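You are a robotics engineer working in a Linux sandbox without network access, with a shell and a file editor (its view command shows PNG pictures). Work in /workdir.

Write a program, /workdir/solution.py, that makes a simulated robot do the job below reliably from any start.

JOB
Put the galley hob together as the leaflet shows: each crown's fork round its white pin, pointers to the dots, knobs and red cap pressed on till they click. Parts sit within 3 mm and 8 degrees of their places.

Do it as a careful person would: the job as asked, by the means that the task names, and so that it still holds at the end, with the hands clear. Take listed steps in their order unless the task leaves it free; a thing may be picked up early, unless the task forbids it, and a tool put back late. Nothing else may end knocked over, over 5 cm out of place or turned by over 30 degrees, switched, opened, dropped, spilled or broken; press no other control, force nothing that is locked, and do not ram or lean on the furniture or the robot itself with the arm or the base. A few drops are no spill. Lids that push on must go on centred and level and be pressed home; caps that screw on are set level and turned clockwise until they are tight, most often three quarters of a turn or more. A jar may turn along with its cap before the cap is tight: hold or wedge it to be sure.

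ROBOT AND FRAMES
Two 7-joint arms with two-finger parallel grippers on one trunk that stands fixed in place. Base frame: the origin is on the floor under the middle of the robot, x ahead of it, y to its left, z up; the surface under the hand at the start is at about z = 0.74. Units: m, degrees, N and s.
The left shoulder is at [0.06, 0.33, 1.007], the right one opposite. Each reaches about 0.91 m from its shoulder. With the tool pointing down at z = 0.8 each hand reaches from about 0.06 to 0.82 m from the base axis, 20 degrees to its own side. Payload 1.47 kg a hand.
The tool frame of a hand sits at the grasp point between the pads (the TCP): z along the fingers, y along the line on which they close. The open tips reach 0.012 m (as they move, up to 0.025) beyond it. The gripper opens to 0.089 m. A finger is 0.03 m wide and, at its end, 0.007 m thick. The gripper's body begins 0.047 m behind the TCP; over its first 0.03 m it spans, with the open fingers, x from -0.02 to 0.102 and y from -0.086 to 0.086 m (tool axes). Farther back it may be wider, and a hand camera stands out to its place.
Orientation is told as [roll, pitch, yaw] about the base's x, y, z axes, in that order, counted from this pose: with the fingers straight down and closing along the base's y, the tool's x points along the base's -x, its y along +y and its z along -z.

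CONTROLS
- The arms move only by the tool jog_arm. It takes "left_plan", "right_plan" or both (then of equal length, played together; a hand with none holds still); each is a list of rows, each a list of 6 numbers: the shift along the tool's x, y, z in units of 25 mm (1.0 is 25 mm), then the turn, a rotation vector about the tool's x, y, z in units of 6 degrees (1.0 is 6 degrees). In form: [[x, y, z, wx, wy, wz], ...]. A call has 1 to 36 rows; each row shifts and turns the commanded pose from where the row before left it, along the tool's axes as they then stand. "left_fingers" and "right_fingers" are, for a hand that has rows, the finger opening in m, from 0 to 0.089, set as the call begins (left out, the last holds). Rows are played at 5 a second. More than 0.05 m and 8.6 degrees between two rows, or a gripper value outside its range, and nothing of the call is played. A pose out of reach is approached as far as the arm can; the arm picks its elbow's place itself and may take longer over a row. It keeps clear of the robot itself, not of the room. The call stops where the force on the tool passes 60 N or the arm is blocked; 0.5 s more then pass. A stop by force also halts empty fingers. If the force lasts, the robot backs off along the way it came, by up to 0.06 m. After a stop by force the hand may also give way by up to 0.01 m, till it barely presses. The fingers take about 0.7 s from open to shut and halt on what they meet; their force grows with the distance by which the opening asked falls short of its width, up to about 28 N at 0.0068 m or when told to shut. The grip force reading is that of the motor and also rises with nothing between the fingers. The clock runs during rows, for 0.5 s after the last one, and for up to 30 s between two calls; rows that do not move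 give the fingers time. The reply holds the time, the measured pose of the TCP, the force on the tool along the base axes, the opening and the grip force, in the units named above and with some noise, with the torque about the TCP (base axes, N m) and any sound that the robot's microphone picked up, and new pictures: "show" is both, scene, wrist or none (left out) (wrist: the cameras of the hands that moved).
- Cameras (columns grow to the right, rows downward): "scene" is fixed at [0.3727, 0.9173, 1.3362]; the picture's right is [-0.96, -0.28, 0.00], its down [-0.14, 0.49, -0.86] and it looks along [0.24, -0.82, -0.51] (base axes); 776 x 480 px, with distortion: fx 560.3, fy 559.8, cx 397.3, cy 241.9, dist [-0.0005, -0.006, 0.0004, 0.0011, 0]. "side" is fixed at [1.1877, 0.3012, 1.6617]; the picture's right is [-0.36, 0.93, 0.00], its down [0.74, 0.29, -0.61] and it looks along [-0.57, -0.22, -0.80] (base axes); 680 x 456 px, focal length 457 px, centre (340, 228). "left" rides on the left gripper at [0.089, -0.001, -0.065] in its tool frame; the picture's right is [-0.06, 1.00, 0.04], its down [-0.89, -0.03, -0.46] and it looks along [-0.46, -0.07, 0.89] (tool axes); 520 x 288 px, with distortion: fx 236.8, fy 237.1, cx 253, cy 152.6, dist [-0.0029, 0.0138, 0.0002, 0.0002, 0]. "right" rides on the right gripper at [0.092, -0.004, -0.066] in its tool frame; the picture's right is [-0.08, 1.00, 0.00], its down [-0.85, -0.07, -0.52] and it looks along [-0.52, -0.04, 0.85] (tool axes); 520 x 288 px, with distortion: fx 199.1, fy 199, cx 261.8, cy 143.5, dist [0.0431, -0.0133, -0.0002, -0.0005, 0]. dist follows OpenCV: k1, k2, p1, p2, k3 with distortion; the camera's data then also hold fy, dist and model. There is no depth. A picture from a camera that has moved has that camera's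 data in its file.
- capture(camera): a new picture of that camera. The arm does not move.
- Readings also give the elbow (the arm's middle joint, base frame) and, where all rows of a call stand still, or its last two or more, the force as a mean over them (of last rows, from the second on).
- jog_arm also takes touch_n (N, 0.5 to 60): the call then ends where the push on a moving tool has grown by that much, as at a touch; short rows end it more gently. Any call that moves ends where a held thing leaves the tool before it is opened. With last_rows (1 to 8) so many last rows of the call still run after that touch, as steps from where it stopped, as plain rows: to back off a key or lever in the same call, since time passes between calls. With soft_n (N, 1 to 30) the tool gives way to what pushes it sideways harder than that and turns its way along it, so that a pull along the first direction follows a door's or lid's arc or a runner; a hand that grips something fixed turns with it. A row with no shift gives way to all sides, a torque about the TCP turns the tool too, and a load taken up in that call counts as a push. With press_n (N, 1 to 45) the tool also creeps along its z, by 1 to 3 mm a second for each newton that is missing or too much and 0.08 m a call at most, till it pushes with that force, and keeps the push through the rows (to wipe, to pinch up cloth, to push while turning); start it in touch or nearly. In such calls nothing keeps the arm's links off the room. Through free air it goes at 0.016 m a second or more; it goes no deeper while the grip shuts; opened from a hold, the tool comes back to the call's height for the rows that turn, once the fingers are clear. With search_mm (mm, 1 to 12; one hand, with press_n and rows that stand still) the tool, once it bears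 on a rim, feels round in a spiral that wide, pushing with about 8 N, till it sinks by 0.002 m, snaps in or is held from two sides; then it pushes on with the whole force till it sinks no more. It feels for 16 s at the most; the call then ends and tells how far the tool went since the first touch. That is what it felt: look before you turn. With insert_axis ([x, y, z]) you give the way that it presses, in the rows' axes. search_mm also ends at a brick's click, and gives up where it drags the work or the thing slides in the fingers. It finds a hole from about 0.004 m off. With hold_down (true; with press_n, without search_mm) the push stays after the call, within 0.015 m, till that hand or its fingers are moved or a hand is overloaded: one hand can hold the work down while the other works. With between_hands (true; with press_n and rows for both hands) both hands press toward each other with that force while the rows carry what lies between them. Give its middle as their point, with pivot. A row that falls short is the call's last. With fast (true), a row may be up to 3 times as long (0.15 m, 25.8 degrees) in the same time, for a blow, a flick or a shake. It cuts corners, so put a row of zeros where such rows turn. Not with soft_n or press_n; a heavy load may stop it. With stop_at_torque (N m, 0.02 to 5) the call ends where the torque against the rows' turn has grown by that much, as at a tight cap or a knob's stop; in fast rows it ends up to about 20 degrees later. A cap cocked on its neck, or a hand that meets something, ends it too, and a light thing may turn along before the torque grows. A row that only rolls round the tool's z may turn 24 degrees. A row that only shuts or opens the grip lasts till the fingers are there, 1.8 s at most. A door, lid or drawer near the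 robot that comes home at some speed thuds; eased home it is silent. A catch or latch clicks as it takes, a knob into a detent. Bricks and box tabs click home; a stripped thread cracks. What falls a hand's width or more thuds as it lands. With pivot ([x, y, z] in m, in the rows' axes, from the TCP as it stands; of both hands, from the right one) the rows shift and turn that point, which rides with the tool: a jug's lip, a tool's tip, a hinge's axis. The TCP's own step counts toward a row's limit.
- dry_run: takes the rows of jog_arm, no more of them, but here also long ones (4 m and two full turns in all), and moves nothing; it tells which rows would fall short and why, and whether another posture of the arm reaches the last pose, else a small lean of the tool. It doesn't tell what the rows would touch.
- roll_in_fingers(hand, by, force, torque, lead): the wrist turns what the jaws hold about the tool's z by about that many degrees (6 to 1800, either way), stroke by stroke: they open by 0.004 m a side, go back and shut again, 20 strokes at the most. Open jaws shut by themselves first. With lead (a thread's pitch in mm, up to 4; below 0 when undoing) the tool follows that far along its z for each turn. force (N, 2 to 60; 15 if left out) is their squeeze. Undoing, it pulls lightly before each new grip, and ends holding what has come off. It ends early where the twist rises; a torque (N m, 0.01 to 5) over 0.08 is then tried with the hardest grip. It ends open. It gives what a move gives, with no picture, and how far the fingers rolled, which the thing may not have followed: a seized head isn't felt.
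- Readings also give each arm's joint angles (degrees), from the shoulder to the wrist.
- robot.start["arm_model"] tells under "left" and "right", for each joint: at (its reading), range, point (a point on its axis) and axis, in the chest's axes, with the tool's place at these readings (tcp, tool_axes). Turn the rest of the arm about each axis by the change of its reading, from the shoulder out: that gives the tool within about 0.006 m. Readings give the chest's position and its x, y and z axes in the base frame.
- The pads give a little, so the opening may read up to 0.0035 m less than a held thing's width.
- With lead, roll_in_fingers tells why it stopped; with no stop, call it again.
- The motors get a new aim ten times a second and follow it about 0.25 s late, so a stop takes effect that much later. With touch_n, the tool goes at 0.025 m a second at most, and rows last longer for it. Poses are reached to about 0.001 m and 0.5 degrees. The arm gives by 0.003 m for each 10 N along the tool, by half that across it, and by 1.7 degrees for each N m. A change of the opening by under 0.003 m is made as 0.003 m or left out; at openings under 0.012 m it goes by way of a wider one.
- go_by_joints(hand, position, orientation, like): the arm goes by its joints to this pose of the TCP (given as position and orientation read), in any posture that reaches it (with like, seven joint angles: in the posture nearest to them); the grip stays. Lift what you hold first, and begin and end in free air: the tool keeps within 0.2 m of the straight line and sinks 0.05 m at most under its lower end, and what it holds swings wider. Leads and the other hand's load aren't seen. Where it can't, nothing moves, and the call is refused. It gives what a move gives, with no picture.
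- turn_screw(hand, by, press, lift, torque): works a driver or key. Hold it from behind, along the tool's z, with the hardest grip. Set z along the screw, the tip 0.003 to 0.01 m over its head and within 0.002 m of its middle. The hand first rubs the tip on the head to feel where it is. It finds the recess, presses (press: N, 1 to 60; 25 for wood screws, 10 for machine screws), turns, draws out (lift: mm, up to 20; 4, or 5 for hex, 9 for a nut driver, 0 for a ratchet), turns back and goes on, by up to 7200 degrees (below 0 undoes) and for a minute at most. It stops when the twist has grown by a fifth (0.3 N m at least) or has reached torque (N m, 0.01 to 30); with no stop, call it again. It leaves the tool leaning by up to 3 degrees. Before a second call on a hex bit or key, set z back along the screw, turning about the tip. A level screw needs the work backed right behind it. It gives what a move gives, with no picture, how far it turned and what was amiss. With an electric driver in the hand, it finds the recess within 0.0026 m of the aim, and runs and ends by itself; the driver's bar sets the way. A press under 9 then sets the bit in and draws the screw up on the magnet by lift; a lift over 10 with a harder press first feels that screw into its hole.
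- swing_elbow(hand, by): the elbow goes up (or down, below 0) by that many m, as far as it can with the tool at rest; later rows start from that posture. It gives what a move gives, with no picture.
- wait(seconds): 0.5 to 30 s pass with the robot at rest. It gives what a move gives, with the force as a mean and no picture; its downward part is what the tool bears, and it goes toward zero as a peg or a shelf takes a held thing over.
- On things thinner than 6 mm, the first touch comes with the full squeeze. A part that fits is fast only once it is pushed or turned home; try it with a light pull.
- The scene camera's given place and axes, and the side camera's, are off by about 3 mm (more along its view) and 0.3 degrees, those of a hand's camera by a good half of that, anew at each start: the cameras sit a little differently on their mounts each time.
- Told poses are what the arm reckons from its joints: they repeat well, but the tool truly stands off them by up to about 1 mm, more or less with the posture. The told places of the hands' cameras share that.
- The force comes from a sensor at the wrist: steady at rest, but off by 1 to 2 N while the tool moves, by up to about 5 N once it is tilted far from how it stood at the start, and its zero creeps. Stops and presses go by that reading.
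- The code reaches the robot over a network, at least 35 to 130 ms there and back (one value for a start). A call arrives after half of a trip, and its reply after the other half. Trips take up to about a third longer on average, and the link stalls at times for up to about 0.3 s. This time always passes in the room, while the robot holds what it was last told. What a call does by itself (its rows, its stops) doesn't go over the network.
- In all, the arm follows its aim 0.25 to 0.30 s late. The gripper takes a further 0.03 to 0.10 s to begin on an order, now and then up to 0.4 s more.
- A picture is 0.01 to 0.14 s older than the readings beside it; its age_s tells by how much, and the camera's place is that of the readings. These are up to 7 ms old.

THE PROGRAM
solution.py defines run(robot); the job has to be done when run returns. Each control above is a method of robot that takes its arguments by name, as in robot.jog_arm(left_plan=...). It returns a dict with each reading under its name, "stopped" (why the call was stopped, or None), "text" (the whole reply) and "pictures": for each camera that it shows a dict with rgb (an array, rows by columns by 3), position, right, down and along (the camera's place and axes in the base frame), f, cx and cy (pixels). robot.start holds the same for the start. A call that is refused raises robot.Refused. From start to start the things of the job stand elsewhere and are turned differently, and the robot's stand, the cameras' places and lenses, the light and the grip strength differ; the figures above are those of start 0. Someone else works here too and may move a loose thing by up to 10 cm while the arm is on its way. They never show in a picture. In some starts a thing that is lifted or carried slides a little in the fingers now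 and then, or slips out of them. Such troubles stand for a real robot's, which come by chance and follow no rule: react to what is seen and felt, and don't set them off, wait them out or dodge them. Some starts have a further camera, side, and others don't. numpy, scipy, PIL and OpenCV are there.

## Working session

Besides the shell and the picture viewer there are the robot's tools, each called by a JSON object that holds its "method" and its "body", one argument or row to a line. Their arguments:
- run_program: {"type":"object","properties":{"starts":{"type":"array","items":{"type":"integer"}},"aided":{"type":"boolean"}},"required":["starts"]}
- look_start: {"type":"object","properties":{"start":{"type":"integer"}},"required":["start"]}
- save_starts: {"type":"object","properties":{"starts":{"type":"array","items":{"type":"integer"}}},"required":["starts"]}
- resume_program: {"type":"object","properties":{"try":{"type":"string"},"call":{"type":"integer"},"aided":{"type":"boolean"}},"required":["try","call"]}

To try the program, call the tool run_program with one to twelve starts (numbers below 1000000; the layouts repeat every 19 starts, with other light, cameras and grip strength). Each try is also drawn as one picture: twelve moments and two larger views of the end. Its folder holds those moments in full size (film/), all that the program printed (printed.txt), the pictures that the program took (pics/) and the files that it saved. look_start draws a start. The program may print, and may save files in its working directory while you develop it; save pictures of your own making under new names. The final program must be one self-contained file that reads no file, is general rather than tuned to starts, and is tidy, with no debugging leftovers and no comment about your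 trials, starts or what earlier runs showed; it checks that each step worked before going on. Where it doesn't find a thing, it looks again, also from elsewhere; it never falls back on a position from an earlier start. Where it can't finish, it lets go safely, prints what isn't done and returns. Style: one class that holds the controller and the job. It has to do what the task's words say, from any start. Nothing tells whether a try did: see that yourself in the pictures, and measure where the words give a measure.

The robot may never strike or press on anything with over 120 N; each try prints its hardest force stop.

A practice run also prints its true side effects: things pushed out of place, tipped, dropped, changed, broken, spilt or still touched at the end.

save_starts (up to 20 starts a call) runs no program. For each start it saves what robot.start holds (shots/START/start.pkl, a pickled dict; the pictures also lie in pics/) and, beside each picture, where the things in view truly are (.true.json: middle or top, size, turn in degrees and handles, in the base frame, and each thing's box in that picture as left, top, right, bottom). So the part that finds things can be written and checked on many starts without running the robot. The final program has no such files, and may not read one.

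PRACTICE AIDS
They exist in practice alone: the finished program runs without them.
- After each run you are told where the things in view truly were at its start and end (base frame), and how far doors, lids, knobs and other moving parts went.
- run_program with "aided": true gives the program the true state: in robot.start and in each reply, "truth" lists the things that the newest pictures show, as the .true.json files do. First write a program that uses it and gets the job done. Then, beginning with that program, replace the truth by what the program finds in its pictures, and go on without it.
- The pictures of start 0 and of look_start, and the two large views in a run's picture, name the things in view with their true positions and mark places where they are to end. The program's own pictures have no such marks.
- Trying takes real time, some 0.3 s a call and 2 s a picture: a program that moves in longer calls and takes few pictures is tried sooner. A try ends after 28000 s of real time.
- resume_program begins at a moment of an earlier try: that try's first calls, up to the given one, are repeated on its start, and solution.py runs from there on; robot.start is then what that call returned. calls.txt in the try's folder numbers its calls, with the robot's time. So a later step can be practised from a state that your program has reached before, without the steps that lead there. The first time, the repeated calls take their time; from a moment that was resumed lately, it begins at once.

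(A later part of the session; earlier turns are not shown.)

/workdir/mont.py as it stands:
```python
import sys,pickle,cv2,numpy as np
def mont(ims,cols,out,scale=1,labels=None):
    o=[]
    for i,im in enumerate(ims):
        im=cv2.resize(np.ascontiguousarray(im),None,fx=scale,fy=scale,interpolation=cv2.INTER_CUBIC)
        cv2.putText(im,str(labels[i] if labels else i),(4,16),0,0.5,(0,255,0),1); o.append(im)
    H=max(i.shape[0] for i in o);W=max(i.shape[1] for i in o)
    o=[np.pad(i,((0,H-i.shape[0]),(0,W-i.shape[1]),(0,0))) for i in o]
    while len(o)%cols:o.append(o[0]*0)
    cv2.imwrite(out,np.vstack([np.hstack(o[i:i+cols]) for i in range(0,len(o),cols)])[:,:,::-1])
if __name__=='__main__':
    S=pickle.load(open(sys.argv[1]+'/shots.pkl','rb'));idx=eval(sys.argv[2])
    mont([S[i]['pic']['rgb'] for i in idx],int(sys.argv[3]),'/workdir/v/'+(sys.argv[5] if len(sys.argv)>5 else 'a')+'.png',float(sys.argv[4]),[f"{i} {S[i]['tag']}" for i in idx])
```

```bash
cd /workdir && ls && ls src dev runs && cat src/a_geom.py src/b_model.py
```

```text
dev
mont.py
pics
runs
shots
solution.py
src
start0
truth.py
v
dev:
base0.py
cal.pkl
collect.py
collect2.py
hobfit.py
kin.py
lib.py
lib0.py
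o1.py
o2.py
partfit.py
post.py
t1.py

runs:
002_start0
003_start0
005_start0
005_start33
006_start0
006_start1
006_start12
006_start17
006_start2
006_start3
006_start33
006_start5
006_start6
006_start9

src:
a_geom.py
b_model.py
c_fit.py
d_find.py
"""Puts a two-burner galley hob together with two arms.

The hand cameras survey the table and are calibrated on the hob itself. Every part is found by
fitting its 3-D outline to the edges in several pictures, is measured again in the fingers, is
seated by touch and is then checked by sight, in the leaflet's order.

Poses are 4 x 4 matrices in the base frame. Lengths are in metres and angles in degrees; the
drawings of the parts are in millimetres at the kit's nominal size.
"""

from collections import namedtuple
from functools import lru_cache
from itertools import combinations, product
from types import SimpleNamespace

import cv2
import numpy as np
from scipy.spatial.transform import Rotation

MM = 0.001
UP = np.array([0.0, 0.0, 1.0])


# --------------------------------------------------------------------------------- geometry

def rot(vector):
    """Rotation matrix of a rotation vector."""
    return cv2.Rodrigues(np.radians(np.asarray(vector, float)))[0]


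def rotvec(matrix):
    return Rotation.from_matrix(matrix[:3, :3]).as_rotvec(degrees=True)


def pose(position=(0, 0, 0), axes=None):
    result = np.eye(4)
    result[:3, 3] = position
    if axes is not None:
        result[:3, :3] = axes
    return result


def inverse(frame):
    return pose(-frame[:3, :3].T @ frame[:3, 3], frame[:3, :3].T)


def apply(frame, points):
    return np.asarray(points) @ frame[:3, :3].T + frame[:3, 3]


def shifted(frame, by):
    return pose(frame[:3, 3] + by, frame[:3, :3])


def nudged(frame, change):
    """The frame shifted by change[:3] (mm) and turned about its origin by change[3:6]."""
    return pose(frame[:3, 3] + change[:3] * MM, rot(change[3:6]) @ frame[:3, :3])


def length(vector):
    return float(np.linalg.norm(vector))


def unit(vector):
    return vector / max(length(vector), 1e-12)


def level(angle):
    """Horizontal unit vector with this bearing."""
    return np.array([np.cos(np.radians(angle)), np.sin(np.radians(angle)), 0.0])


def bearing(vector):
    return float(np.degrees(np.arctan2(vector[1], vector[0])))


def wrap(angle, period=360):
    return (angle + period / 2) % period - period / 2


def swing(start, end):
    """Shortest rotation vector that takes one unit vector to another."""
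    axis = np.cross(start, end)
    angle = np.degrees(np.arctan2(length(axis), start @ end))
    return unit(axis if length(axis) > 1e-9 else np.cross(start, [0.6, 0.8, 0])) * angle


def tilt(frame):
    return float(np.degrees(np.arccos(np.clip(frame[2, 2], -1, 1))))


def apart(first, second):
    return length(first[:3, 3] - second[:3, 3])


# --------------------------------------------------------------------------------- drawings

# A convex piece of a drawing. Its look says how it stands out from what surrounds it.
Solid = namedtuple("Solid", "points low high round look")

# A kind of part. Its frame has the origin under its middle, z up and x along the fork or the
# pointer. It looks the same after a turn by symmetry (0: any turn), the jaws meet it at the
# opening `width`, and it engages with its seat over the last `travel` of the way down.
Kind = namedtuple("Kind", "name family look solids radius height symmetry width travel")

HOB_DEPTH, HOB_WIDTH, HOB_HEIGHT = 275, 400, 42.5
BURNER_X, BURNER_Y, SPINDLE_X, DOT_X, FOOT = 32.6, 98, -100.4, -74.8, 72
GROMMETS = [(BURNER_X + x, side + y) for side in (BURNER_Y, -BURNER_Y)
            for x, y in product((FOOT, -FOOT), repeat=2)]
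BOARD_THICKNESS = 0.006


def make_solid(points, is_round, look):
    return Solid(points, points.min(0), points.max(0), is_round, look)


def lathe(profile, look=None, x=0, y=0):
    """A turned piece with an upright axis, from its (radius, height) profile."""
    angles = np.linspace(0, 2 * np.pi, 48 if profile[0][0] > 15 else 24, endpoint=False)
    rings = [np.c_[x + radius * np.cos(angles), y + radius * np.sin(angles), 0 * angles + z]
             for radius, z in profile]
    return make_solid(np.vstack(rings) * MM, True, look)


def block(xs, ys, zs, look=None):
    return make_solid(np.array(list(product(xs, ys, zs))) * MM, False, look)


def transformed(solids, matrix):
    return [make_solid(solid.points @ matrix.T, solid.round, solid.look) for solid in solids]


def draw_hob(scale):
    solids = [block((-HOB_DEPTH / 2, HOB_DEPTH / 2), (-HOB_WIDTH / 2, HOB_WIDTH / 2), (-3, 0)),
              block((-125, 125), (-186, 186), (-HOB_HEIGHT, -1))]
    solids += [lathe([(7.9, 0), (7.9, 6), (6.9, 7)], "dark", x, y) for x, y in GROMMETS]
    for y, radius, bore in ((BURNER_Y, 26.2, 14.4), (-BURNER_Y, 18.9, 11.1)):
        solids += [lathe([(radius, 0), (radius, 10.9)], None, BURNER_X, y),
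                   lathe([(radius, 10.9)], "light", BURNER_X, y),
                   lathe([(bore, 10.9)], "dark", BURNER_X, y),
                   lathe([(2.5, 0), (2.5, 24.5)], None, BURNER_X - radius - 9.5, y),
                   lathe([(2.85, 0.1)], "dark", DOT_X, y)]
    for y in (BURNER_Y, 0, -BURNER_Y):
        solids += [lathe([(2.8, 3), (2.8, 11.2)], "brass", SPINDLE_X, y),
                   lathe([(8, 3)], "light", SPINDLE_X, y)]
    return transformed(solids, np.eye(3) * scale)


def draw_kinds(scale):
    def kind(name, family, look, solids, radius, height, symmetry, width, travel):
        size = scale * MM
        return Kind(name, family, look, transformed(solids, np.eye(3) * scale), radius * size,
                    height * size, symmetry, width * size, travel * size)

    def crown(name, radius, spigot, hole):
        solids = [lathe([(radius, 11), (radius, 22.3), (radius - 0.7, 23)], "brass"),
                  lathe([(spigot, 0), (spigot, 11)], "brass"), lathe([(hole, 23)], "any")]
        solids += [block((radius - 1, radius + 11), (3.7 * side, 6.7 * side), (11.5, 15.2),
                         "brass") for side in (1, -1)]
        return kind(name, "crown", "brass", solids, radius, 23, 360, 2 * radius, 13)

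    def cap(name, radius):
        solids = [lathe([(radius, 5.7), (radius, 13.2), (0.7 * radius, 14.3), (1, 15.2)], "dark"),
                  lathe([(10.5, 0), (10.5, 5.7)], "dark")]
        return kind(name, "cap", "dark", solids, radius, 15.2, 0, 2 * radius, 6)

    quarter = [block((68.4, 75.8), (-75.8, 75.8), (23.8, 31.6), "dark"),
               block((24.3, 75.4), (-2.85, 2.85), (40.6, 47.6), "dark"),
               block((67, 75.4), (-2.85, 2.85), (31.6, 47.6), "dark"),
               lathe([(3, 0), (3, 23.8)], "dark", FOOT, FOOT)]
    support = [solid for turn in range(4) for solid in transformed(quarter, rot(UP * 90 * turn))]
    ridge = [block((-15.9, 15.9), (-5.7, 5.7), (8.5, 21.5)), block((-15, 15), (-4, 4), (23.7,))]
    knob = [lathe([(17.7, 0), (17, 8.5)], "dark"),
            make_solid(np.vstack([piece.points for piece in ridge]), False, "dark"),
            block((1.9, 15), (-1.55, 1.55), (24.2,), "light")]
    button = [lathe([(9.25, 0), (9.25, 15), (8.25, 16)], "red"), lathe([(3.2, -0.01)], "dark")]
    kinds = [crown("large crown", 27.9, 13, 12.6), crown("small crown", 20.95, 9.7, 11.4),
             cap("large cap", 28.8), cap("small cap", 21.6),
             kind("pan support", "support", "dark", support, 76, 48, 90, 6, 7),
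             kind("knob", "knob", "dark", knob, 17.7, 24, 360, 12, 8.2),
             kind("red cap", "button", "red", button, 9.25, 16, 0, 18.8, 8)]
    return {entry.name: entry for entry in kinds}


def tip_reach(opening):
    """How far the fingertips reach beyond the TCP: they swing on 55 mm links."""
    return np.sqrt(0.055 ** 2 - ((opening - 0.02) / 2) ** 2) - 0.03


def draw_fingers(opening):
    tip, half = tip_reach(opening) / MM, opening / 2 / MM
    pieces = [(15, 0, 7, -20, 0), (15, 0, 13, -62, -17), (17, -4, 26, -80, -46),
              (18, -half, 44, -100, -62)]
    return [block((-x, x), (side * (half + inner), side * (half + outer)),
                  (tip + back, tip + front))
            for side in (1, -1) for x, inner, outer, back, front in pieces]


def middle(kind, frame):
    return apply(frame, UP * kind.height * 0.6)
```

```bash
cd /workdir && cat src/c_fit.py src/d_find.py
```

```text
# ------------------------------------------------------------------- outlines in pictures

def project(view, points):
    """Pixels of points that are given in the camera's frame."""
    depth = np.maximum(points[..., 2], 0.01)
    x = np.clip(points[..., 0] / depth, -4, 4)
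    y = np.clip(points[..., 1] / depth, -4, 4)
    k1, k2, p1, p2, k3 = view.distortion
    r2 = np.minimum(x * x + y * y, 2.6)
    gain = 1 + r2 * (k1 + r2 * (k2 + r2 * k3))
    u = x * gain + 2 * p1 * x * y + p2 * (r2 + 2 * x * x)
    v = y * gain + 2 * p2 * x * y + p1 * (r2 + 2 * y * y)
    return np.stack([u, v], -1) * view.focal + view.centre


def pixels(view, points):
    """Pixels of points that are given in the base frame."""
    return project(view, apply(inverse(view.camera), points))


def sample(image, where):
    where = where.astype(np.float32)
    return cv2.remap(image, where[..., 0], where[..., 1], cv2.INTER_LINEAR)


def is_free(mask, where):
    column, row = np.round(where).astype(int).T
    inside = (column >= 0) & (column < mask.shape[1]) & (row >= 0) & (row < mask.shape[0])
    return inside & (mask[row * inside, column * inside] > 0)


def blot(mask, view, solids, frame, margin=3):
    """Clears the mask where these solids show in the view."""
    to_camera = inverse(view.camera) @ frame
    for solid in solids:
        points = apply(to_camera, solid.points)
        if points[:, 2].max() > 0.02:
            hull = cv2.convexHull(np.round(project(view, points)).astype(np.int32))
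            cv2.fillConvexPoly(mask, hull, 0)
            cv2.polylines(mask, [hull], True, 0, 2 * margin + 1)


def shade(colours, look):
    """How much each colour resembles a look, on a logarithmic scale."""
    red, green, blue = (colours[..., channel] + 12 for channel in range(3))
    if look == "brass":
        return np.log((red + green) / (2 * blue))
    if look == "red":
        return np.log(red / green)
    brightness = np.log(red + green + blue)
    return brightness if look == "light" else -brightness


def outline(view, solids, to_camera, spacing):
    """Points on the visible outline of a drawing: per look, (3-D points, pixels, normals)."""
    hulls = []
    for solid in solids:
        if solid.look is None:
            continue
        points = apply(to_camera, solid.points)
        flat = solid.high[2] - solid.low[2] < 1e-6
        facing = to_camera[:3, 2] @ unit(points.mean(0)) * (-1 if solid.low[2] >= 0 else 1)
        if points[:, 2].min() < 0.03 or (flat and facing < 0.3):
            continue
        where = project(view, points)
        if (where.max(0) < 0).any() or (where.min(0) > view.free.shape[::-1]).any():
            continue
        order = cv2.convexHull(where.astype(np.float32), returnPoints=False)[:, 0]
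        order = np.append(order, order[0])
        sides = np.diff(where[order], axis=0)
        lengths = np.hypot(*sides.T) + 1e-9
        normals = sides[:, ::-1] * [1, -1] / lengths[:, None]
        hulls.append((solid, flat, solid.points[order], where[order], lengths, normals))
    found = {}
    for solid, flat, corners, where, lengths, normals in hulls:
        run = np.append(0, np.cumsum(lengths))
        count = max(8, int(run[-1] / spacing))
        at = (np.arange(count) + 0.5) * run[-1] / count
        side = np.searchsorted(run, at) - 1
        share = ((at - run[side]) / lengths[side])[:, None]
        points = corners[side] + share * (corners[side + 1] - corners[side])
        spots = project(view, apply(to_camera, points))
        keep = is_free(view.free, spots)
        for other, other_flat, _, rim, _, outward in hulls:
            clear = (rim.min(0) > where.max(0)).any() or (rim.max(0) < where.min(0)).any()
            if not (other is solid or flat or other_flat or clear):
                keep &= (spots @ outward.T - (rim[:-1] * outward).sum(1)).max(1) > 1.0
        found.setdefault(solid.look, []).append(np.c_[points, spots, normals[side]][keep])
    joined = {look: np.vstack(rows) for look, rows in found.items()}
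    return {look: (rows[:, :3], rows[:, 3:5], rows[:, 5:]) for look, rows in joined.items()
            if len(rows)}


def find_edges(view, look, spots, normals, reach):
    """Offsets (pixels along the normals) and strengths (0 to 1) of the nearest fitting edges."""
    half = int(2 * reach) + 1
    steps = np.arange(-half - 4, half + 5) * 0.5
    profile = sample(view.image, spots[:, None] + steps[:, None] * normals[:, None])
    slope = np.linalg.norm(profile[:, 5:-3] - profile[:, 3:-5], axis=2)
    likeness = shade(profile, look)
    contrast = likeness[:, :-8] - likeness[:, 8:]
    contrast = np.abs(contrast) * 0.6 if look == "any" else np.maximum(contrast, 0)
    before, peak, after = slope[:, :-2], slope[:, 1:-1], slope[:, 2:]
    sharp = peak / (profile[:, 5:-5].mean(2) + 12)
    strength = (peak >= before) * (peak > after) * np.minimum(contrast[:, 1:-1], 2.5 * sharp)
    steps = steps[5:-5]
    best = np.argmax(np.tanh(strength / 0.6) * np.exp(-(steps / reach) ** 2), axis=1)
    pick = np.arange(len(best)), best
    bend = np.minimum(before[pick] - 2 * peak[pick] + after[pick], -1e-6)
    fraction = np.clip(0.5 * (before[pick] - after[pick]) / bend, -0.5, 0.5)
    strength = strength[pick] ** 2
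    return steps[best] + 0.5 * fraction, strength / (strength + 0.12 ** 2)


def fit(views, solids, placing, spread, reaches, start=None, spacing=2.0):
    """Adjusts parameters until a drawing's outline lies on the edges in the views.

    placing(view, parameters) gives the drawing's frame in the camera's, and spread says how far
    each parameter is expected to lie from zero.
    """
    spread = np.asarray(spread, float)
    values = np.zeros(len(spread)) if start is None else np.array(start, float)
    for reach in reaches:
        slopes, offsets, weights = [], [], []
        for view in views:
            to_camera = placing(view, values)
            found = outline(view, solids, to_camera, spacing)
            if not found:
                continue
            varied = np.array([placing(view, values + step) for step in np.eye(len(values)) / 50])
            for look, (points, spots, normals) in found.items():
                offset, strength = find_edges(view, look, spots, normals, reach)
                moved = points @ varied[:, :3, :3].transpose(0, 2, 1) + varied[:, None, :3, 3]
                slopes.append(((project(view, moved) - spots) * normals).sum(2).T * 50)
                offsets.append(offset)
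                weights.append(strength)
        if not slopes:
            break
        slopes, offsets, weights = np.vstack(slopes), np.hstack(offsets), np.hstack(weights)
        change = np.zeros(len(values))
        for width in np.maximum(reach * np.array([0.7, 0.4, 0.25]), 0.45):
            weight = weights / (1 + ((offsets - slopes @ change) / width) ** 2) / (2 * width) ** 2
            change = np.linalg.solve((slopes.T * weight) @ slopes + np.diag(spread ** -2),
                                     slopes.T @ (weight * offsets) - values / spread ** 2)
        values = values + change
    return values


def agreement(views, solids, frame, tolerance=1.0):
    """Share of a drawing's visible outline that lies on edges, and the number of points seen."""
    marks = []
    for view in views:
        for look, (_, spots, normals) in outline(view, solids, inverse(view.camera) @ frame,
                                                 1.5).items():
            offset, strength = find_edges(view, look, spots, normals, 2 * tolerance)
            marks.extend(strength * np.exp(-0.5 * (offset / tolerance) ** 2))
    return (float(np.mean(marks)) if marks else 0.0), len(marks)


def fit_pose(views, solids, frame, spread, reaches):
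    change = fit(views, solids, lambda view, by: inverse(view.camera) @ nudged(frame, by),
                 spread, reaches)
    return nudged(frame, change)


# --------------------------------------------------------------------------- finding things

CELL = 0.002
MAP_X, MAP_Y = np.arange(0.30, 1.0, CELL), np.arange(-0.85, 0.95, CELL)


def overhead(views, height):
    """The views blended into one picture of a level plane, and where that is covered."""
    plane = np.stack(np.meshgrid(MAP_X, MAP_Y, [height], indexing="ij"), -1)[:, :, 0]
    total, weights = 0, 0
    for view in views:
        where = pixels(view, plane)
        rays = plane - view.camera[:3, 3]
        steepness = rays[..., 2] ** 2 / (rays ** 2).sum(-1)
        feather = np.minimum(cv2.distanceTransform(view.free, cv2.DIST_L2, 3) / 30, 1) ** 2
        weight = (sample(feather, where) * steepness ** 8).astype(np.float32)
        total = total + sample(view.image, where) * weight[..., None]
        weights = weights + weight
    return total / np.maximum(weights, 1e-9)[..., None], weights > 1e-6


def peaks(response, count, floor, gap):
    """Map cells of the highest local maxima."""
    size = int(gap / CELL) * 2 + 1
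    highest = cv2.dilate(response, np.ones((size, size), np.uint8))
    cells = np.argwhere((response >= highest) & (response > floor))
    return cells[np.argsort(-response[tuple(cells.T)])[:count]]


def disc_response(picture, covered, look, radius):
    """How much each cell is the middle of a disc of this look and radius."""
    likeness = cv2.GaussianBlur(shade(picture, look), (0, 0), 0.7)
    valid = cv2.erode(covered.astype(np.uint8), np.ones((5, 5), np.uint8))
    contrasts = []
    for angle in range(0, 360, 20):
        inner, outer = (tuple(np.round(level(angle)[:2] * r / CELL).astype(int))
                        for r in (radius * 0.9 - 0.003, radius * 1.05 + 0.004))
        step = np.roll(likeness, inner, (0, 1)) - np.roll(likeness, outer, (0, 1))
        contrasts.append(np.tanh(step / 0.3) * np.roll(valid, outer, (0, 1)))
    return (np.sort(contrasts, axis=0)[:14].mean(0) * valid).astype(np.float32)


def hob_guesses(view, height):
    """Poses and sizes at which the hob's rubber feet match dark spots in a view."""
    picture, covered = overhead([view], height)
    cells = peaks(disc_response(picture, covered, "dark", 0.009), 20, 0.35, 0.012)
    spots = MAP_X[cells[:, 0]] + 1j * MAP_Y[cells[:, 1]]
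    pattern = np.array([complex(*grommet) for grommet in GROMMETS]) * MM
    guesses = []
    for (p, q), (a, b) in product(combinations(spots, 2), product(pattern, repeat=2)):
        gain = (q - p) / (b - a) if abs(b - a) > 0.14 else 0
        if 0.8 < abs(gain) < 1.2 and gain.real > 0:
            origin = p - gain * a
            misses = np.abs((origin + gain * pattern)[:, None] - spots).min(1)
            frame = pose([origin.real, origin.imag, height - 0.004],
                         rot(UP * np.angle(gain, deg=True)))
            guesses.append((np.exp(-(misses / 0.005) ** 2).sum(), frame, abs(gain), view))
    return sorted(guesses, key=lambda guess: -guess[0])[:1]


def find_hob(views, height):
    """The hob's pose and size from overhead views, or None."""
    guesses = [guess for view in views for guess in hob_guesses(view, height) if guess[0] > 3.5]
    best, best_score = None, 0.5
    for _, frame, scale, view in sorted(guesses, key=lambda guess: -guess[0])[:3]:
        near = nearest_views(views, frame[:3, 3], 5)
        eye = view.camera[:3, 3]
        depths = [pose(eye + (frame[:3, 3] - eye) * gain, frame[:3, :3] * scale * gain)
                  for gain in np.arange(0.88, 1.121, 0.015)]
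        solids = draw_hob(1)
        start = max(depths, key=lambda sized: agreement(near, solids, sized, 2.0)[0])

        def sized(by):
            return nudged(start, by) @ pose(axes=np.eye(3) * (1 + by[6] / 100))

        found = sized(fit(near, solids, lambda view, by: inverse(view.camera) @ sized(by),
                          [5, 5, 5, 0.1, 0.1, 2, 2], [5, 4, 3, 3]))
        score = agreement(near, solids, found, 2.0)[0]
        if score > best_score:
            scale = length(found[:3, 0])
            best, best_score = (pose(found[:3, 3], found[:3, :3] / scale), scale), score
    return best


def nearest_views(views, point, count):
    showing = [view for view in views if is_free(view.free, pixels(view, point[None]))[0]]
    return sorted(showing, key=lambda view: length(view.camera[:3, 3] - point))[:count]


def part_guesses(kind, picture, covered, floor):
    """Upright poses at which an overhead picture suggests a part standing at this height."""
    if kind.family == "support":
        darkness = shade(picture, "dark")
        bars = np.tanh(cv2.morphologyEx(darkness, cv2.MORPH_TOPHAT, np.ones((11, 11))) / 0.3)
        half, turns = int(1.5 * kind.radius / CELL), range(0, 90, 3)
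        responses = []
        for turn in turns:
            stencil = np.zeros((2 * half + 1,) * 2, np.float32)
            for solid in transformed(kind.solids, rot(UP * turn)):
                corners = np.round(solid.points[:, 1::-1] / CELL + half).astype(np.int32)
                cv2.fillConvexPoly(stencil, cv2.convexHull(corners), 1)
            halo = cv2.dilate(stencil, np.ones((15, 15))) - cv2.dilate(stencil, np.ones((7, 7)))
            responses.append(cv2.filter2D(bars * covered, -1,
                                          stencil / stencil.sum() - halo / halo.sum()))
        response, turn = np.max(responses, 0), np.array(turns)[np.argmax(responses, 0)]
    else:
        response = disc_response(picture, covered, kind.look, kind.radius)
        turn = np.zeros(response.shape)
    return [pose([MAP_X[i], MAP_Y[j], floor], rot(UP * turn[i, j]))
            for i, j in peaks(response, 6, 0.22, max(kind.radius, 0.02))]


def match_part(views, kind, guess, thorough=False):
    """The pose near a guess that fits the views best, whichever way the part is turned or lies."""
    centre = pose(UP * kind.height * 0.6)
    solids = [solid._replace(points=solid.points - centre[:3, 3]) for solid in kind.solids]
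    body = solids[:3] if kind.family == "crown" else solids
    lean = 3 if kind.family == "support" else 15
    spread = [6, 6, 6, lean, lean, 15]

    def spun(frame, angle):
        return frame @ pose(axes=rot(UP * angle))

    def score(frame):
        return likelihood(views, kind, frame @ inverse(centre))

    def settle(starts):
        rough = [fit_pose(views, body, start, spread, [7, 5, 3]) for start in starts]
        results = []
        for frame in sorted(rough, key=score)[-2:]:
            frame = fit_pose(views, body, frame, spread, [4, 3, 2])
            if kind.family == "crown":
                frame = spun(frame, fork_direction(views, kind, frame @ inverse(centre)))
            results.append(fit_pose(views, solids, frame, spread, [2, 1.5, 1.5]))
        return max(results, key=score)

    def tipped(angle, directions):
        spins = range(0, 360, 40) if kind.family == "knob" else [0]
        upright = rot(UP * bearing(guess[:3, 0]))
        return [spun(pose(middle(kind, guess), rot(level(direction) * angle) @ upright), spin)
                for direction in np.arange(directions) * 360 / directions for spin in spins]

    best = settle([guess @ centre] + tipped(0, 1))
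    if kind.family != "support":
        attitudes = [(35, 6), (90, 8), (135, 6), (180, 1)] if thorough else []
        for angle, directions in attitudes:
            if score(best) < CLEAR_MATCH or kind.family == "button":
                other = settle(tipped(angle, directions))
                best = other if score(other) > score(best) + 0.01 else best
    return best @ inverse(centre), score(best)


def fork_direction(views, kind, frame):
    """Angle about a crown's axis at which two brass prongs stand out from its rim."""
    angles = np.arange(0, 360, 2)
    prong = (kind.solids[-1].low + kind.solids[-1].high) / 2
    probes = np.array([[prong[0] + out, prong[1] * side, prong[2]]
                       for side in (1, -1, 0, 2.1, -2.1) for out in (0, 0.002, 0.004)])
    points = apply(frame, np.array([probes @ rot(UP * angle).T for angle in angles]))
    total = np.zeros(len(angles))
    for view in views:
        where = pixels(view, points)
        brass = shade(sample(view.image, where), "brass").reshape(len(angles), 5, 3).mean(2)
        total += (brass[:, :2].min(1) - brass[:, 2:].mean(1)) * is_free(view.free, where[:, 7])
    return angles[np.argmax(total)]


def bore_evidence(views, kind, frame):
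    """From -1 to 1: whether the red cap shows its bore underneath, and none on top."""
    ring = np.array([level(angle) for angle in range(0, 360, 45)]) * kind.radius
    votes = []
    for view, (height, sign) in product(views, ((0, 1), (kind.height, -1))):
        face = apply(frame, UP * height)
        facing = sign * frame[:3, 2] @ unit(face - view.camera[:3, 3])
        where = pixels(view, apply(frame, np.array([ring * 0.15, ring * 0.65]) + UP * height))
        if facing > 0.3 and is_free(view.free, where[0]).all():
            inner, outer = shade(sample(view.image, where), "dark").mean(1)
            votes.append(sign * np.clip((inner - outer - 0.07) / 0.07, -1, 1))
    return float(np.mean(votes)) if votes else 0.0


def likelihood(views, kind, frame):
    """From 0 to about 1: how well a part at this pose explains the views."""
    score, count = agreement(views, kind.solids, frame, 0.8)
    if kind.family == "knob":
        pointer, seen = agreement(views, kind.solids[-1:], frame, 0.8)
        score = 0.65 * score + 0.35 * (pointer if seen else 0.6 * score)
    if kind.family == "button":
        score += 0.05 * (bore_evidence(views, kind, frame) - 1)
    return score * min(1.0, count / 30)


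CLEAR_MATCH = 0.7
```

```bash
cd /workdir && cat dev/collect2.py dev/post.py dev/lib.py dev/t1.py
```

```text
import numpy as np, cv2, pickle, time
from scipy.spatial.transform import Rotation
UP=np.array([0,0,1.]); DOWN=np.diag([-1.,1.,-1.])
def rot(v): return Rotation.from_rotvec(v,degrees=True).as_matrix()
def rotvec(R): return Rotation.from_matrix(R).as_rotvec(degrees=True)
def pose(p=(0,0,0),R=np.eye(3)):
    T=np.eye(4);T[:3,:3]=R;T[:3,3]=p;return T
def unit(v): return v/np.linalg.norm(v)
def level(a): return np.array([np.cos(np.radians(a)),np.sin(np.radians(a)),0])
def bearing(v): return np.degrees(np.arctan2(v[1],v[0]))
def wrap(a): return (a+180)%360-180
def swing(a,b):
    c=np.cross(a,b);n=np.linalg.norm(c)
    return c/max(n,1e-12)*np.degrees(np.arctan2(n,a@b))
def tool_axes(heading,lean=0): return rot(UP*heading)@rot([0,-lean,0])@np.diag([1.,-1,-1])
def split(R):
    t=swing(-UP,R[:,2]); return t,bearing(rot(-t)@R[:,0])
SH={'left':np.array([.06,.33,1.007]),'right':np.array([.06,-.33,1.007])};SG={'left':1,'right':-1}
def stretch(h,T):
    v=T[:3,:3].T@(SH[h]-T[:3,3]); return np.hypot(np.hypot(v[0],v[1])-0.076,v[2]+0.247)
def LOG(*a): print(*a,file=open('log.txt','a'))
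class B:
    def __init__(s,robot):
        s.r=robot;s.last=robot.start;s.shots=[];s.mount={}
        for h in SH:
            p=robot.start['pictures'][h]; s.mount[h]=np.linalg.inv(s.tool(h))@pose(p['position'],np.array([p['right'],p['down'],p['along']]).T)
    def tool(s,h): return pose(s.last[h+'_position'],Rotation.from_euler('xyz',s.last[h+'_orientation'],degrees=True).as_matrix()@DOWN)
    def move(s,h,T,fingers=None,show=None,tag=''):
        A=s.tool(h);t0,h0=split(A[:3,:3]);t1,h1=split(T[:3,:3])
        a0=bearing(A[:3,3]-SH[h])+SG[h]*s.last[h+'_joint angles'][6];a1=bearing(T[:3,3]-SH[h])
        h0=a0+wrap(h0-a0);h1=a1+wrap(h1-a1)
        n=int(np.ceil(max(np.linalg.norm(T[:3,3]-A[:3,3])/0.04,np.hypot(np.linalg.norm(t1-t0),h1-h0)/7,1)))
        rows=[];P=A
        for u in np.arange(1,n+1)/n:
            Q=pose(A[:3,3]+u*(T[:3,3]-A[:3,3]),rot(t0+u*(t1-t0))@tool_axes(h0+u*(h1-h0)))
            D=np.linalg.inv(P)@Q;rows.append([*(D[:3,3]/0.025).tolist(),*(rotvec(D[:3,:3])/6).tolist()]);P=Q
        rows+=[[0]*6]*3
        for i in range(0,len(rows),36):
            a={h+'_plan':rows[i:i+36]}
            if fingers is not None:a[h+'_fingers']=fingers
            if show and i+36>=len(rows):a['show']='wrist'
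            s.last=s.r.jog_arm(**a)
        E=s.tool(h)
        LOG(tag,h,T[:3,3].round(3),'st %.3f'%stretch(h,T),'err',((E-T)[:3,3]*1000).round(1),rotvec(E[:3,:3]@T[:3,:3].T).round(1),s.last['stopped'],s.last[h+'_joint angles'])
        if show:s.shots.append(dict(cam=h,tag=tag,pic=s.last['pictures'][h],tool=E,mount=s.mount[h],width=s.last[h+'_gripper_width'],truth=s.last.get('truth')))
    def view(s,h,pt,dist,d,heading):
        R=tool_axes(heading,30);M=s.mount[h];R=rot(swing(R@M[:3,2],d))@R
        return pose(pt-d*dist-R@M[:3,3],R)
    def park(s,h,reset=False):
        p=np.array([0.38,0.55*SG[h],1.03]);s.move(h,pose(p,tool_axes(35*SG[h])),tag='park')
        if reset:
            try:s.last=s.r.go_by_joints(hand=h,position=p.tolist(),orientation=[0,0,wrap(35*SG[h]+180)],like=[-35,-15,0,125,0,70,0]);print(s.last[h+'_joint angles'],s.last['clock'])
            except s.r.Refused as e:print('refused',e)
def posture(hand,T):
    """Joint angles of the elbow-up posture for a tool pose, and the shoulder-to-wrist distance."""
    upper,fore=0.2977,0.3512
    x,y,z=T[:3,:3].T
    spin=np.radians(np.arange(-180.,180.,2))
    link=np.outer(np.cos(spin),x)+np.outer(np.sin(spin),y)
    wrist=T[:3,3]-0.247*z-0.076*link-SH[hand]
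    span=np.linalg.norm(wrist,axis=1)
    d=np.clip(span,0.06,upper+fore-1e-6)
    rise=np.arcsin(wrist[:,2]/span);az=np.arctan2(wrist[:,1],wrist[:,0])
    slope=rise-np.arccos((d*d+fore**2-upper**2)/(2*d*fore))-np.radians(12.75)
    arm=np.c_[np.cos(slope)*np.cos(az),np.cos(slope)*np.sin(az),np.sin(slope)]
    hinge=np.cross(link,z)
    miss=(arm*hinge).sum(1);bend=np.degrees(np.arctan2((arm*link).sum(1),arm@z))
    roots=np.flatnonzero(miss*np.roll(miss,-1)<=0)
    if not len(roots):return None,9
    side=np.c_[-np.sin(az),np.cos(az),0*az]
    roll=np.degrees(np.arctan2((np.cross(side,hinge)*arm).sum(1),(side*hinge).sum(1)))
    i=roots[np.argmin(np.abs(roll[roots])+360*(bend[roots]<0))]
    s=SG[hand]
    j2=79.84-np.degrees(rise[i]+np.arccos((d[i]**2+upper**2-fore**2)/(2*d[i]*upper)))
    j4=202.9-np.degrees(np.arccos((upper**2+fore**2-d[i]**2)/(2*upper*fore)))
    return np.array([-s*np.degrees(az[i]),j2,0,j4,-s*roll[i],bend[i],s*np.degrees(spin[i])]),span[i]
def comfy(h,T):
    q,d=posture(h,T)
    return q is not None and d<0.625 and q[3]<152 and q[5]>18 and abs(q[4])<70 and abs(q[6])<150

def run(robot):
    b=B(robot);t=time.time()
    def reset(h):
        T=b.tool(h);q,_=posture(h,T)
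        if abs(b.last[h+'_joint angles'][2])>35 and q is not None:
            try:b.last=robot.go_by_joints(hand=h,position=b.last[h+'_position'],orientation=b.last[h+'_orientation'],like=q.tolist());LOG('reset',b.last[h+'_joint angles'],b.last['clock'])
            except robot.Refused as e:print('refused',e)
    for h in SH:b.park(h);reset(h)
    for h in SH:
        ys=[0.72,.6,.48,.36,.24,.12] if h=='left' else [-.6,-.48,-.36,-.24,-.12,0]
        for y in ys:
            x=0.56 if round(y/.12)%2 else 0.70
            b.move(h,b.view(h,np.array([x,y,0.74]),0.35,unit(-UP-np.array([0.12*(x<.6),0,0])),0),fingers=0.089,show=True,tag='survey')
        b.park(h)
    T={}
    for s in b.shots:
        for x in s['truth']:T[x['name'],x['centre'][1] if x['name'] in('pan support','control knob') else 0]=x
    for k in list(T):
        if any(k2[0]==k[0] and 0<k2[1]-k[1]<0.03 for k2 in T):del T[k]
    hob=T['hob pan',0];c=np.array(hob['centre'])+[0,0,.005]
    def look(h,p,dist,dh,lean,tag,f):
        az=bearing(p-SH[h]);M=b.mount[h]
        for _,a,l in sorted((abs(a-dh)/3+abs(l-lean),a,l) for a in range(-120,121,15) for l in range(-10,56,5)):
            R=tool_axes(az+a,l);V=pose(p-R@M[:3,2]*dist-R@M[:3,3],R)
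            if comfy(h,V):break
        else:return
        A=b.tool(h)
        if np.linalg.norm((A-V)[:2,3])>0.1 and min(A[2,3],V[2,3])<0.9:
            A[2,3]=max(A[2,3],0.91);b.move(h,A);reset(h);W=V.copy();W[2,3]=max(V[2,3],0.91);b.move(h,W)
        b.move(h,V,fingers=f,show=True,tag=tag)
    for h in SH:
        n=np.array([0,SG[h],0])
        look(h,c,0.26,0,30,'hob',0.089)
        look(h,c-[.03,0,0]+n*0.04,0.21,80,5,'hob',0.089)
        look(h,c-[.06,0,0]+n*0.04,0.19,0,0,'hob',0.089)
        look(h,c-[.03,0,0]+n*0.04,0.21,-80,5,'hob',0.089)
        look(h,c+[.03,0,0]+n*0.09,0.18,0,25,'hob',0.089)
        for k,x in sorted(T.items(),key=lambda kv:SG[h]*kv[1]['centre'][1]):
            if any(w in k[0] for w in('burner','support','knob','igniter')) and (x['centre'][1]>0)==(h=='left'):
                p=np.array(x['centre']);dist=0.23 if 'support' in k[0] else 0.20
                for dh,l in((70,5),(0,30),(-70,5)):look(h,p,dist,dh,l,k[0]+' %.3f'%p[1],0.089)
        A=b.tool(h);A[2,3]=0.94;b.move(h,A)
        b.park(h)
    pickle.dump(b.shots,open('shots.pkl','wb'));print(time.time()-t)
def posture(hand,T):
    """Joint angles of the elbow-up posture for a tool pose, and the shoulder-to-wrist distance."""
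    upper,fore=0.2977,0.3512
    x,y,z=T[:3,:3].T
    spin=np.radians(np.arange(-180.,180.,2))
    link=np.outer(np.cos(spin),x)+np.outer(np.sin(spin),y)
    wrist=T[:3,3]-0.247*z-0.076*link-SH[hand]
    span=np.linalg.norm(wrist,axis=1)
    d=np.clip(span,0.06,upper+fore-1e-6)
    rise=np.arcsin(wrist[:,2]/span);az=np.arctan2(wrist[:,1],wrist[:,0])
    slope=rise-np.arccos((d*d+fore**2-upper**2)/(2*d*fore))-np.radians(12.75)
    arm=np.c_[np.cos(slope)*np.cos(az),np.cos(slope)*np.sin(az),np.sin(slope)]
    hinge=np.cross(link,z)
    miss=(arm*hinge).sum(1);bend=np.degrees(np.arctan2((arm*link).sum(1),arm@z))
    roots=np.flatnonzero(miss*np.roll(miss,-1)<=0)
    if not len(roots):return None,9
    side=np.c_[-np.sin(az),np.cos(az),0*az]
    roll=np.degrees(np.arctan2((np.cross(side,hinge)*arm).sum(1),(side*hinge).sum(1)))
    i=roots[np.argmin(np.abs(roll[roots])+360*(bend[roots]<0))]
    s=SG[hand]
    j2=79.84-np.degrees(rise[i]+np.arccos((d[i]**2+upper**2-fore**2)/(2*d[i]*upper)))
    j4=202.9-np.degrees(np.arccos((upper**2+fore**2-d[i]**2)/(2*upper*fore)))
    return np.array([-s*np.degrees(az[i]),j2,0,j4,-s*roll[i],bend[i],s*np.degrees(spin[i])]),span[i]
def comfy(h,T):
    q,d=posture(h,T)
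    return q is not None and d<0.625 and q[3]<152 and q[5]>18 and abs(q[4])<70 and abs(q[6])<150
import sys,pickle,time,glob;sys.path.insert(0,'/workdir')
from mont import mont
for f in sorted(glob.glob('/workdir/src/*.py')):exec(compile(open(f).read(),f,'exec'))
np.set_printoptions(precision=2,suppress=True,linewidth=170)
def mkview(s):
    p=s['pic'];v=SimpleNamespace(hand=s['cam'],tag=s['tag'],rgb=p['rgb'],image=cv2.GaussianBlur(p['rgb'].astype('f4'),(0,0),0.7),focal=np.array([p['f'],p['fy']]),centre=np.array([p['cx'],p['cy']]),distortion=np.array(p['dist']),truth=s.get('truth'))
    v.told=pose(p['position'],Rotation.from_matrix(np.array([p['right'],p['down'],p['along']]).T).as_matrix());v.camera=v.told
    v.tool=v.told@np.linalg.inv(s['mount']);v.width=s['width'];v.mount=s['mount']
    v.free=np.zeros(p['rgb'].shape[:2],'u1');v.free[4:-4,4:-4]=1
    blot(v.free,v,draw_fingers(v.width),v.tool,6)
    return v
STARTS=(0,1,2,3,5,6,9,12,33,17)
def load(st): return [mkview(s) for s in pickle.load(open(f'/workdir/runs/006_start{st}/shots.pkl','rb'))]
def draw(v,solids,T,size=None,z=2,at=None,im=None):
    if im is None:
        im=cv2.resize(v.rgb,None,fx=z,fy=z,interpolation=cv2.INTER_CUBIC)
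        m=cv2.resize(v.free,None,fx=z,fy=z,interpolation=cv2.INTER_NEAREST);im[cv2.morphologyEx(m,cv2.MORPH_GRADIENT,np.ones((2,2)))>0]=(255,0,255)
    for look,(P,u,n) in outline(v,solids,inverse(v.camera)@T,2).items():
        for q in u:
            y,x=int((q[1]+.5)*z),int((q[0]+.5)*z);k=int(z>=3);im[y-k:y+1,x-k:x+1]=(0,255,0) if look!='brass' else (0,90,255)
    if size:
        c=(pixels(v,T[:3,3] if at is None else at)+.5)*z;im=cv2.getRectSubPix(im,(size*z+1,size*z+1),tuple(np.round(c)))
    return im
NAMES={'large burner crown':('large crown',-90,(5.6,0,11.5)),'small burner crown':('small crown',-90,(5.5,0,11.5)),'large burner cap':('large cap',0,(0,0,7.6)),'small burner cap':('small cap',0,(0,0,7.6)),'control knob':('knob',90,(0,0,12)),'igniter cap':('red cap',0,(0,0,8)),'pan support':('pan support',0,(0,0,24))}
exec(open('/workdir/dev/lib.py').read())
cal=pickle.load(open('/workdir/dev/cal.pkl','rb'))
for st in eval(sys.argv[1]):
    V=load(st);SV=[v for v in V if v.tag=='survey'];t0=time.time()
    H,sc=find_hob(SV,0.792);T,s0,x=cal[st,'left'];T=nudged(T,x);s0*=1+x[6]/100
    print('==',st,'hob err',(H-T)[:3,3]/MM,'%.3f'%(sc/s0),'%.1fs'%(time.time()-t0))
    for v in V:v.camera=v.told@nudged(np.eye(4),cal[st,v.hand][2][7:])
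    K=draw_kinds(s0);board=T[2,3]-HOB_HEIGHT*MM*s0
    for v in V:blot(v.free,v,draw_hob(s0)[:1],T,1)
    tr={}
    for v in V:
        for t in v.truth:
            if t['name'] in NAMES:tr[t['name'],tuple(t['centre'])]=t
    for n,k in K.items():
        t0=time.time();pic,cov=overhead(SV,board-.002+k.height*.65);o=[]
        for g in part_guesses(k,pic,cov,board-.002):
            W=nearest_views(SV,middle(k,g),3)
            F,s=match_part(W,k,g)
            ok=[t for t in tr.values() if NAMES[t['name']][0]==n and length(middle(k,F)-t['centre'])<.015]
            o.append(('*' if ok else '')+'%.2f'%s+(f"(t{ok[0]['tilt']}/{tilt(F):.0f})" if ok and (ok[0]['tilt'] or tilt(F)>8) else ''))
        print('  ',n,*o,'%.1fs'%(time.time()-t0))
```

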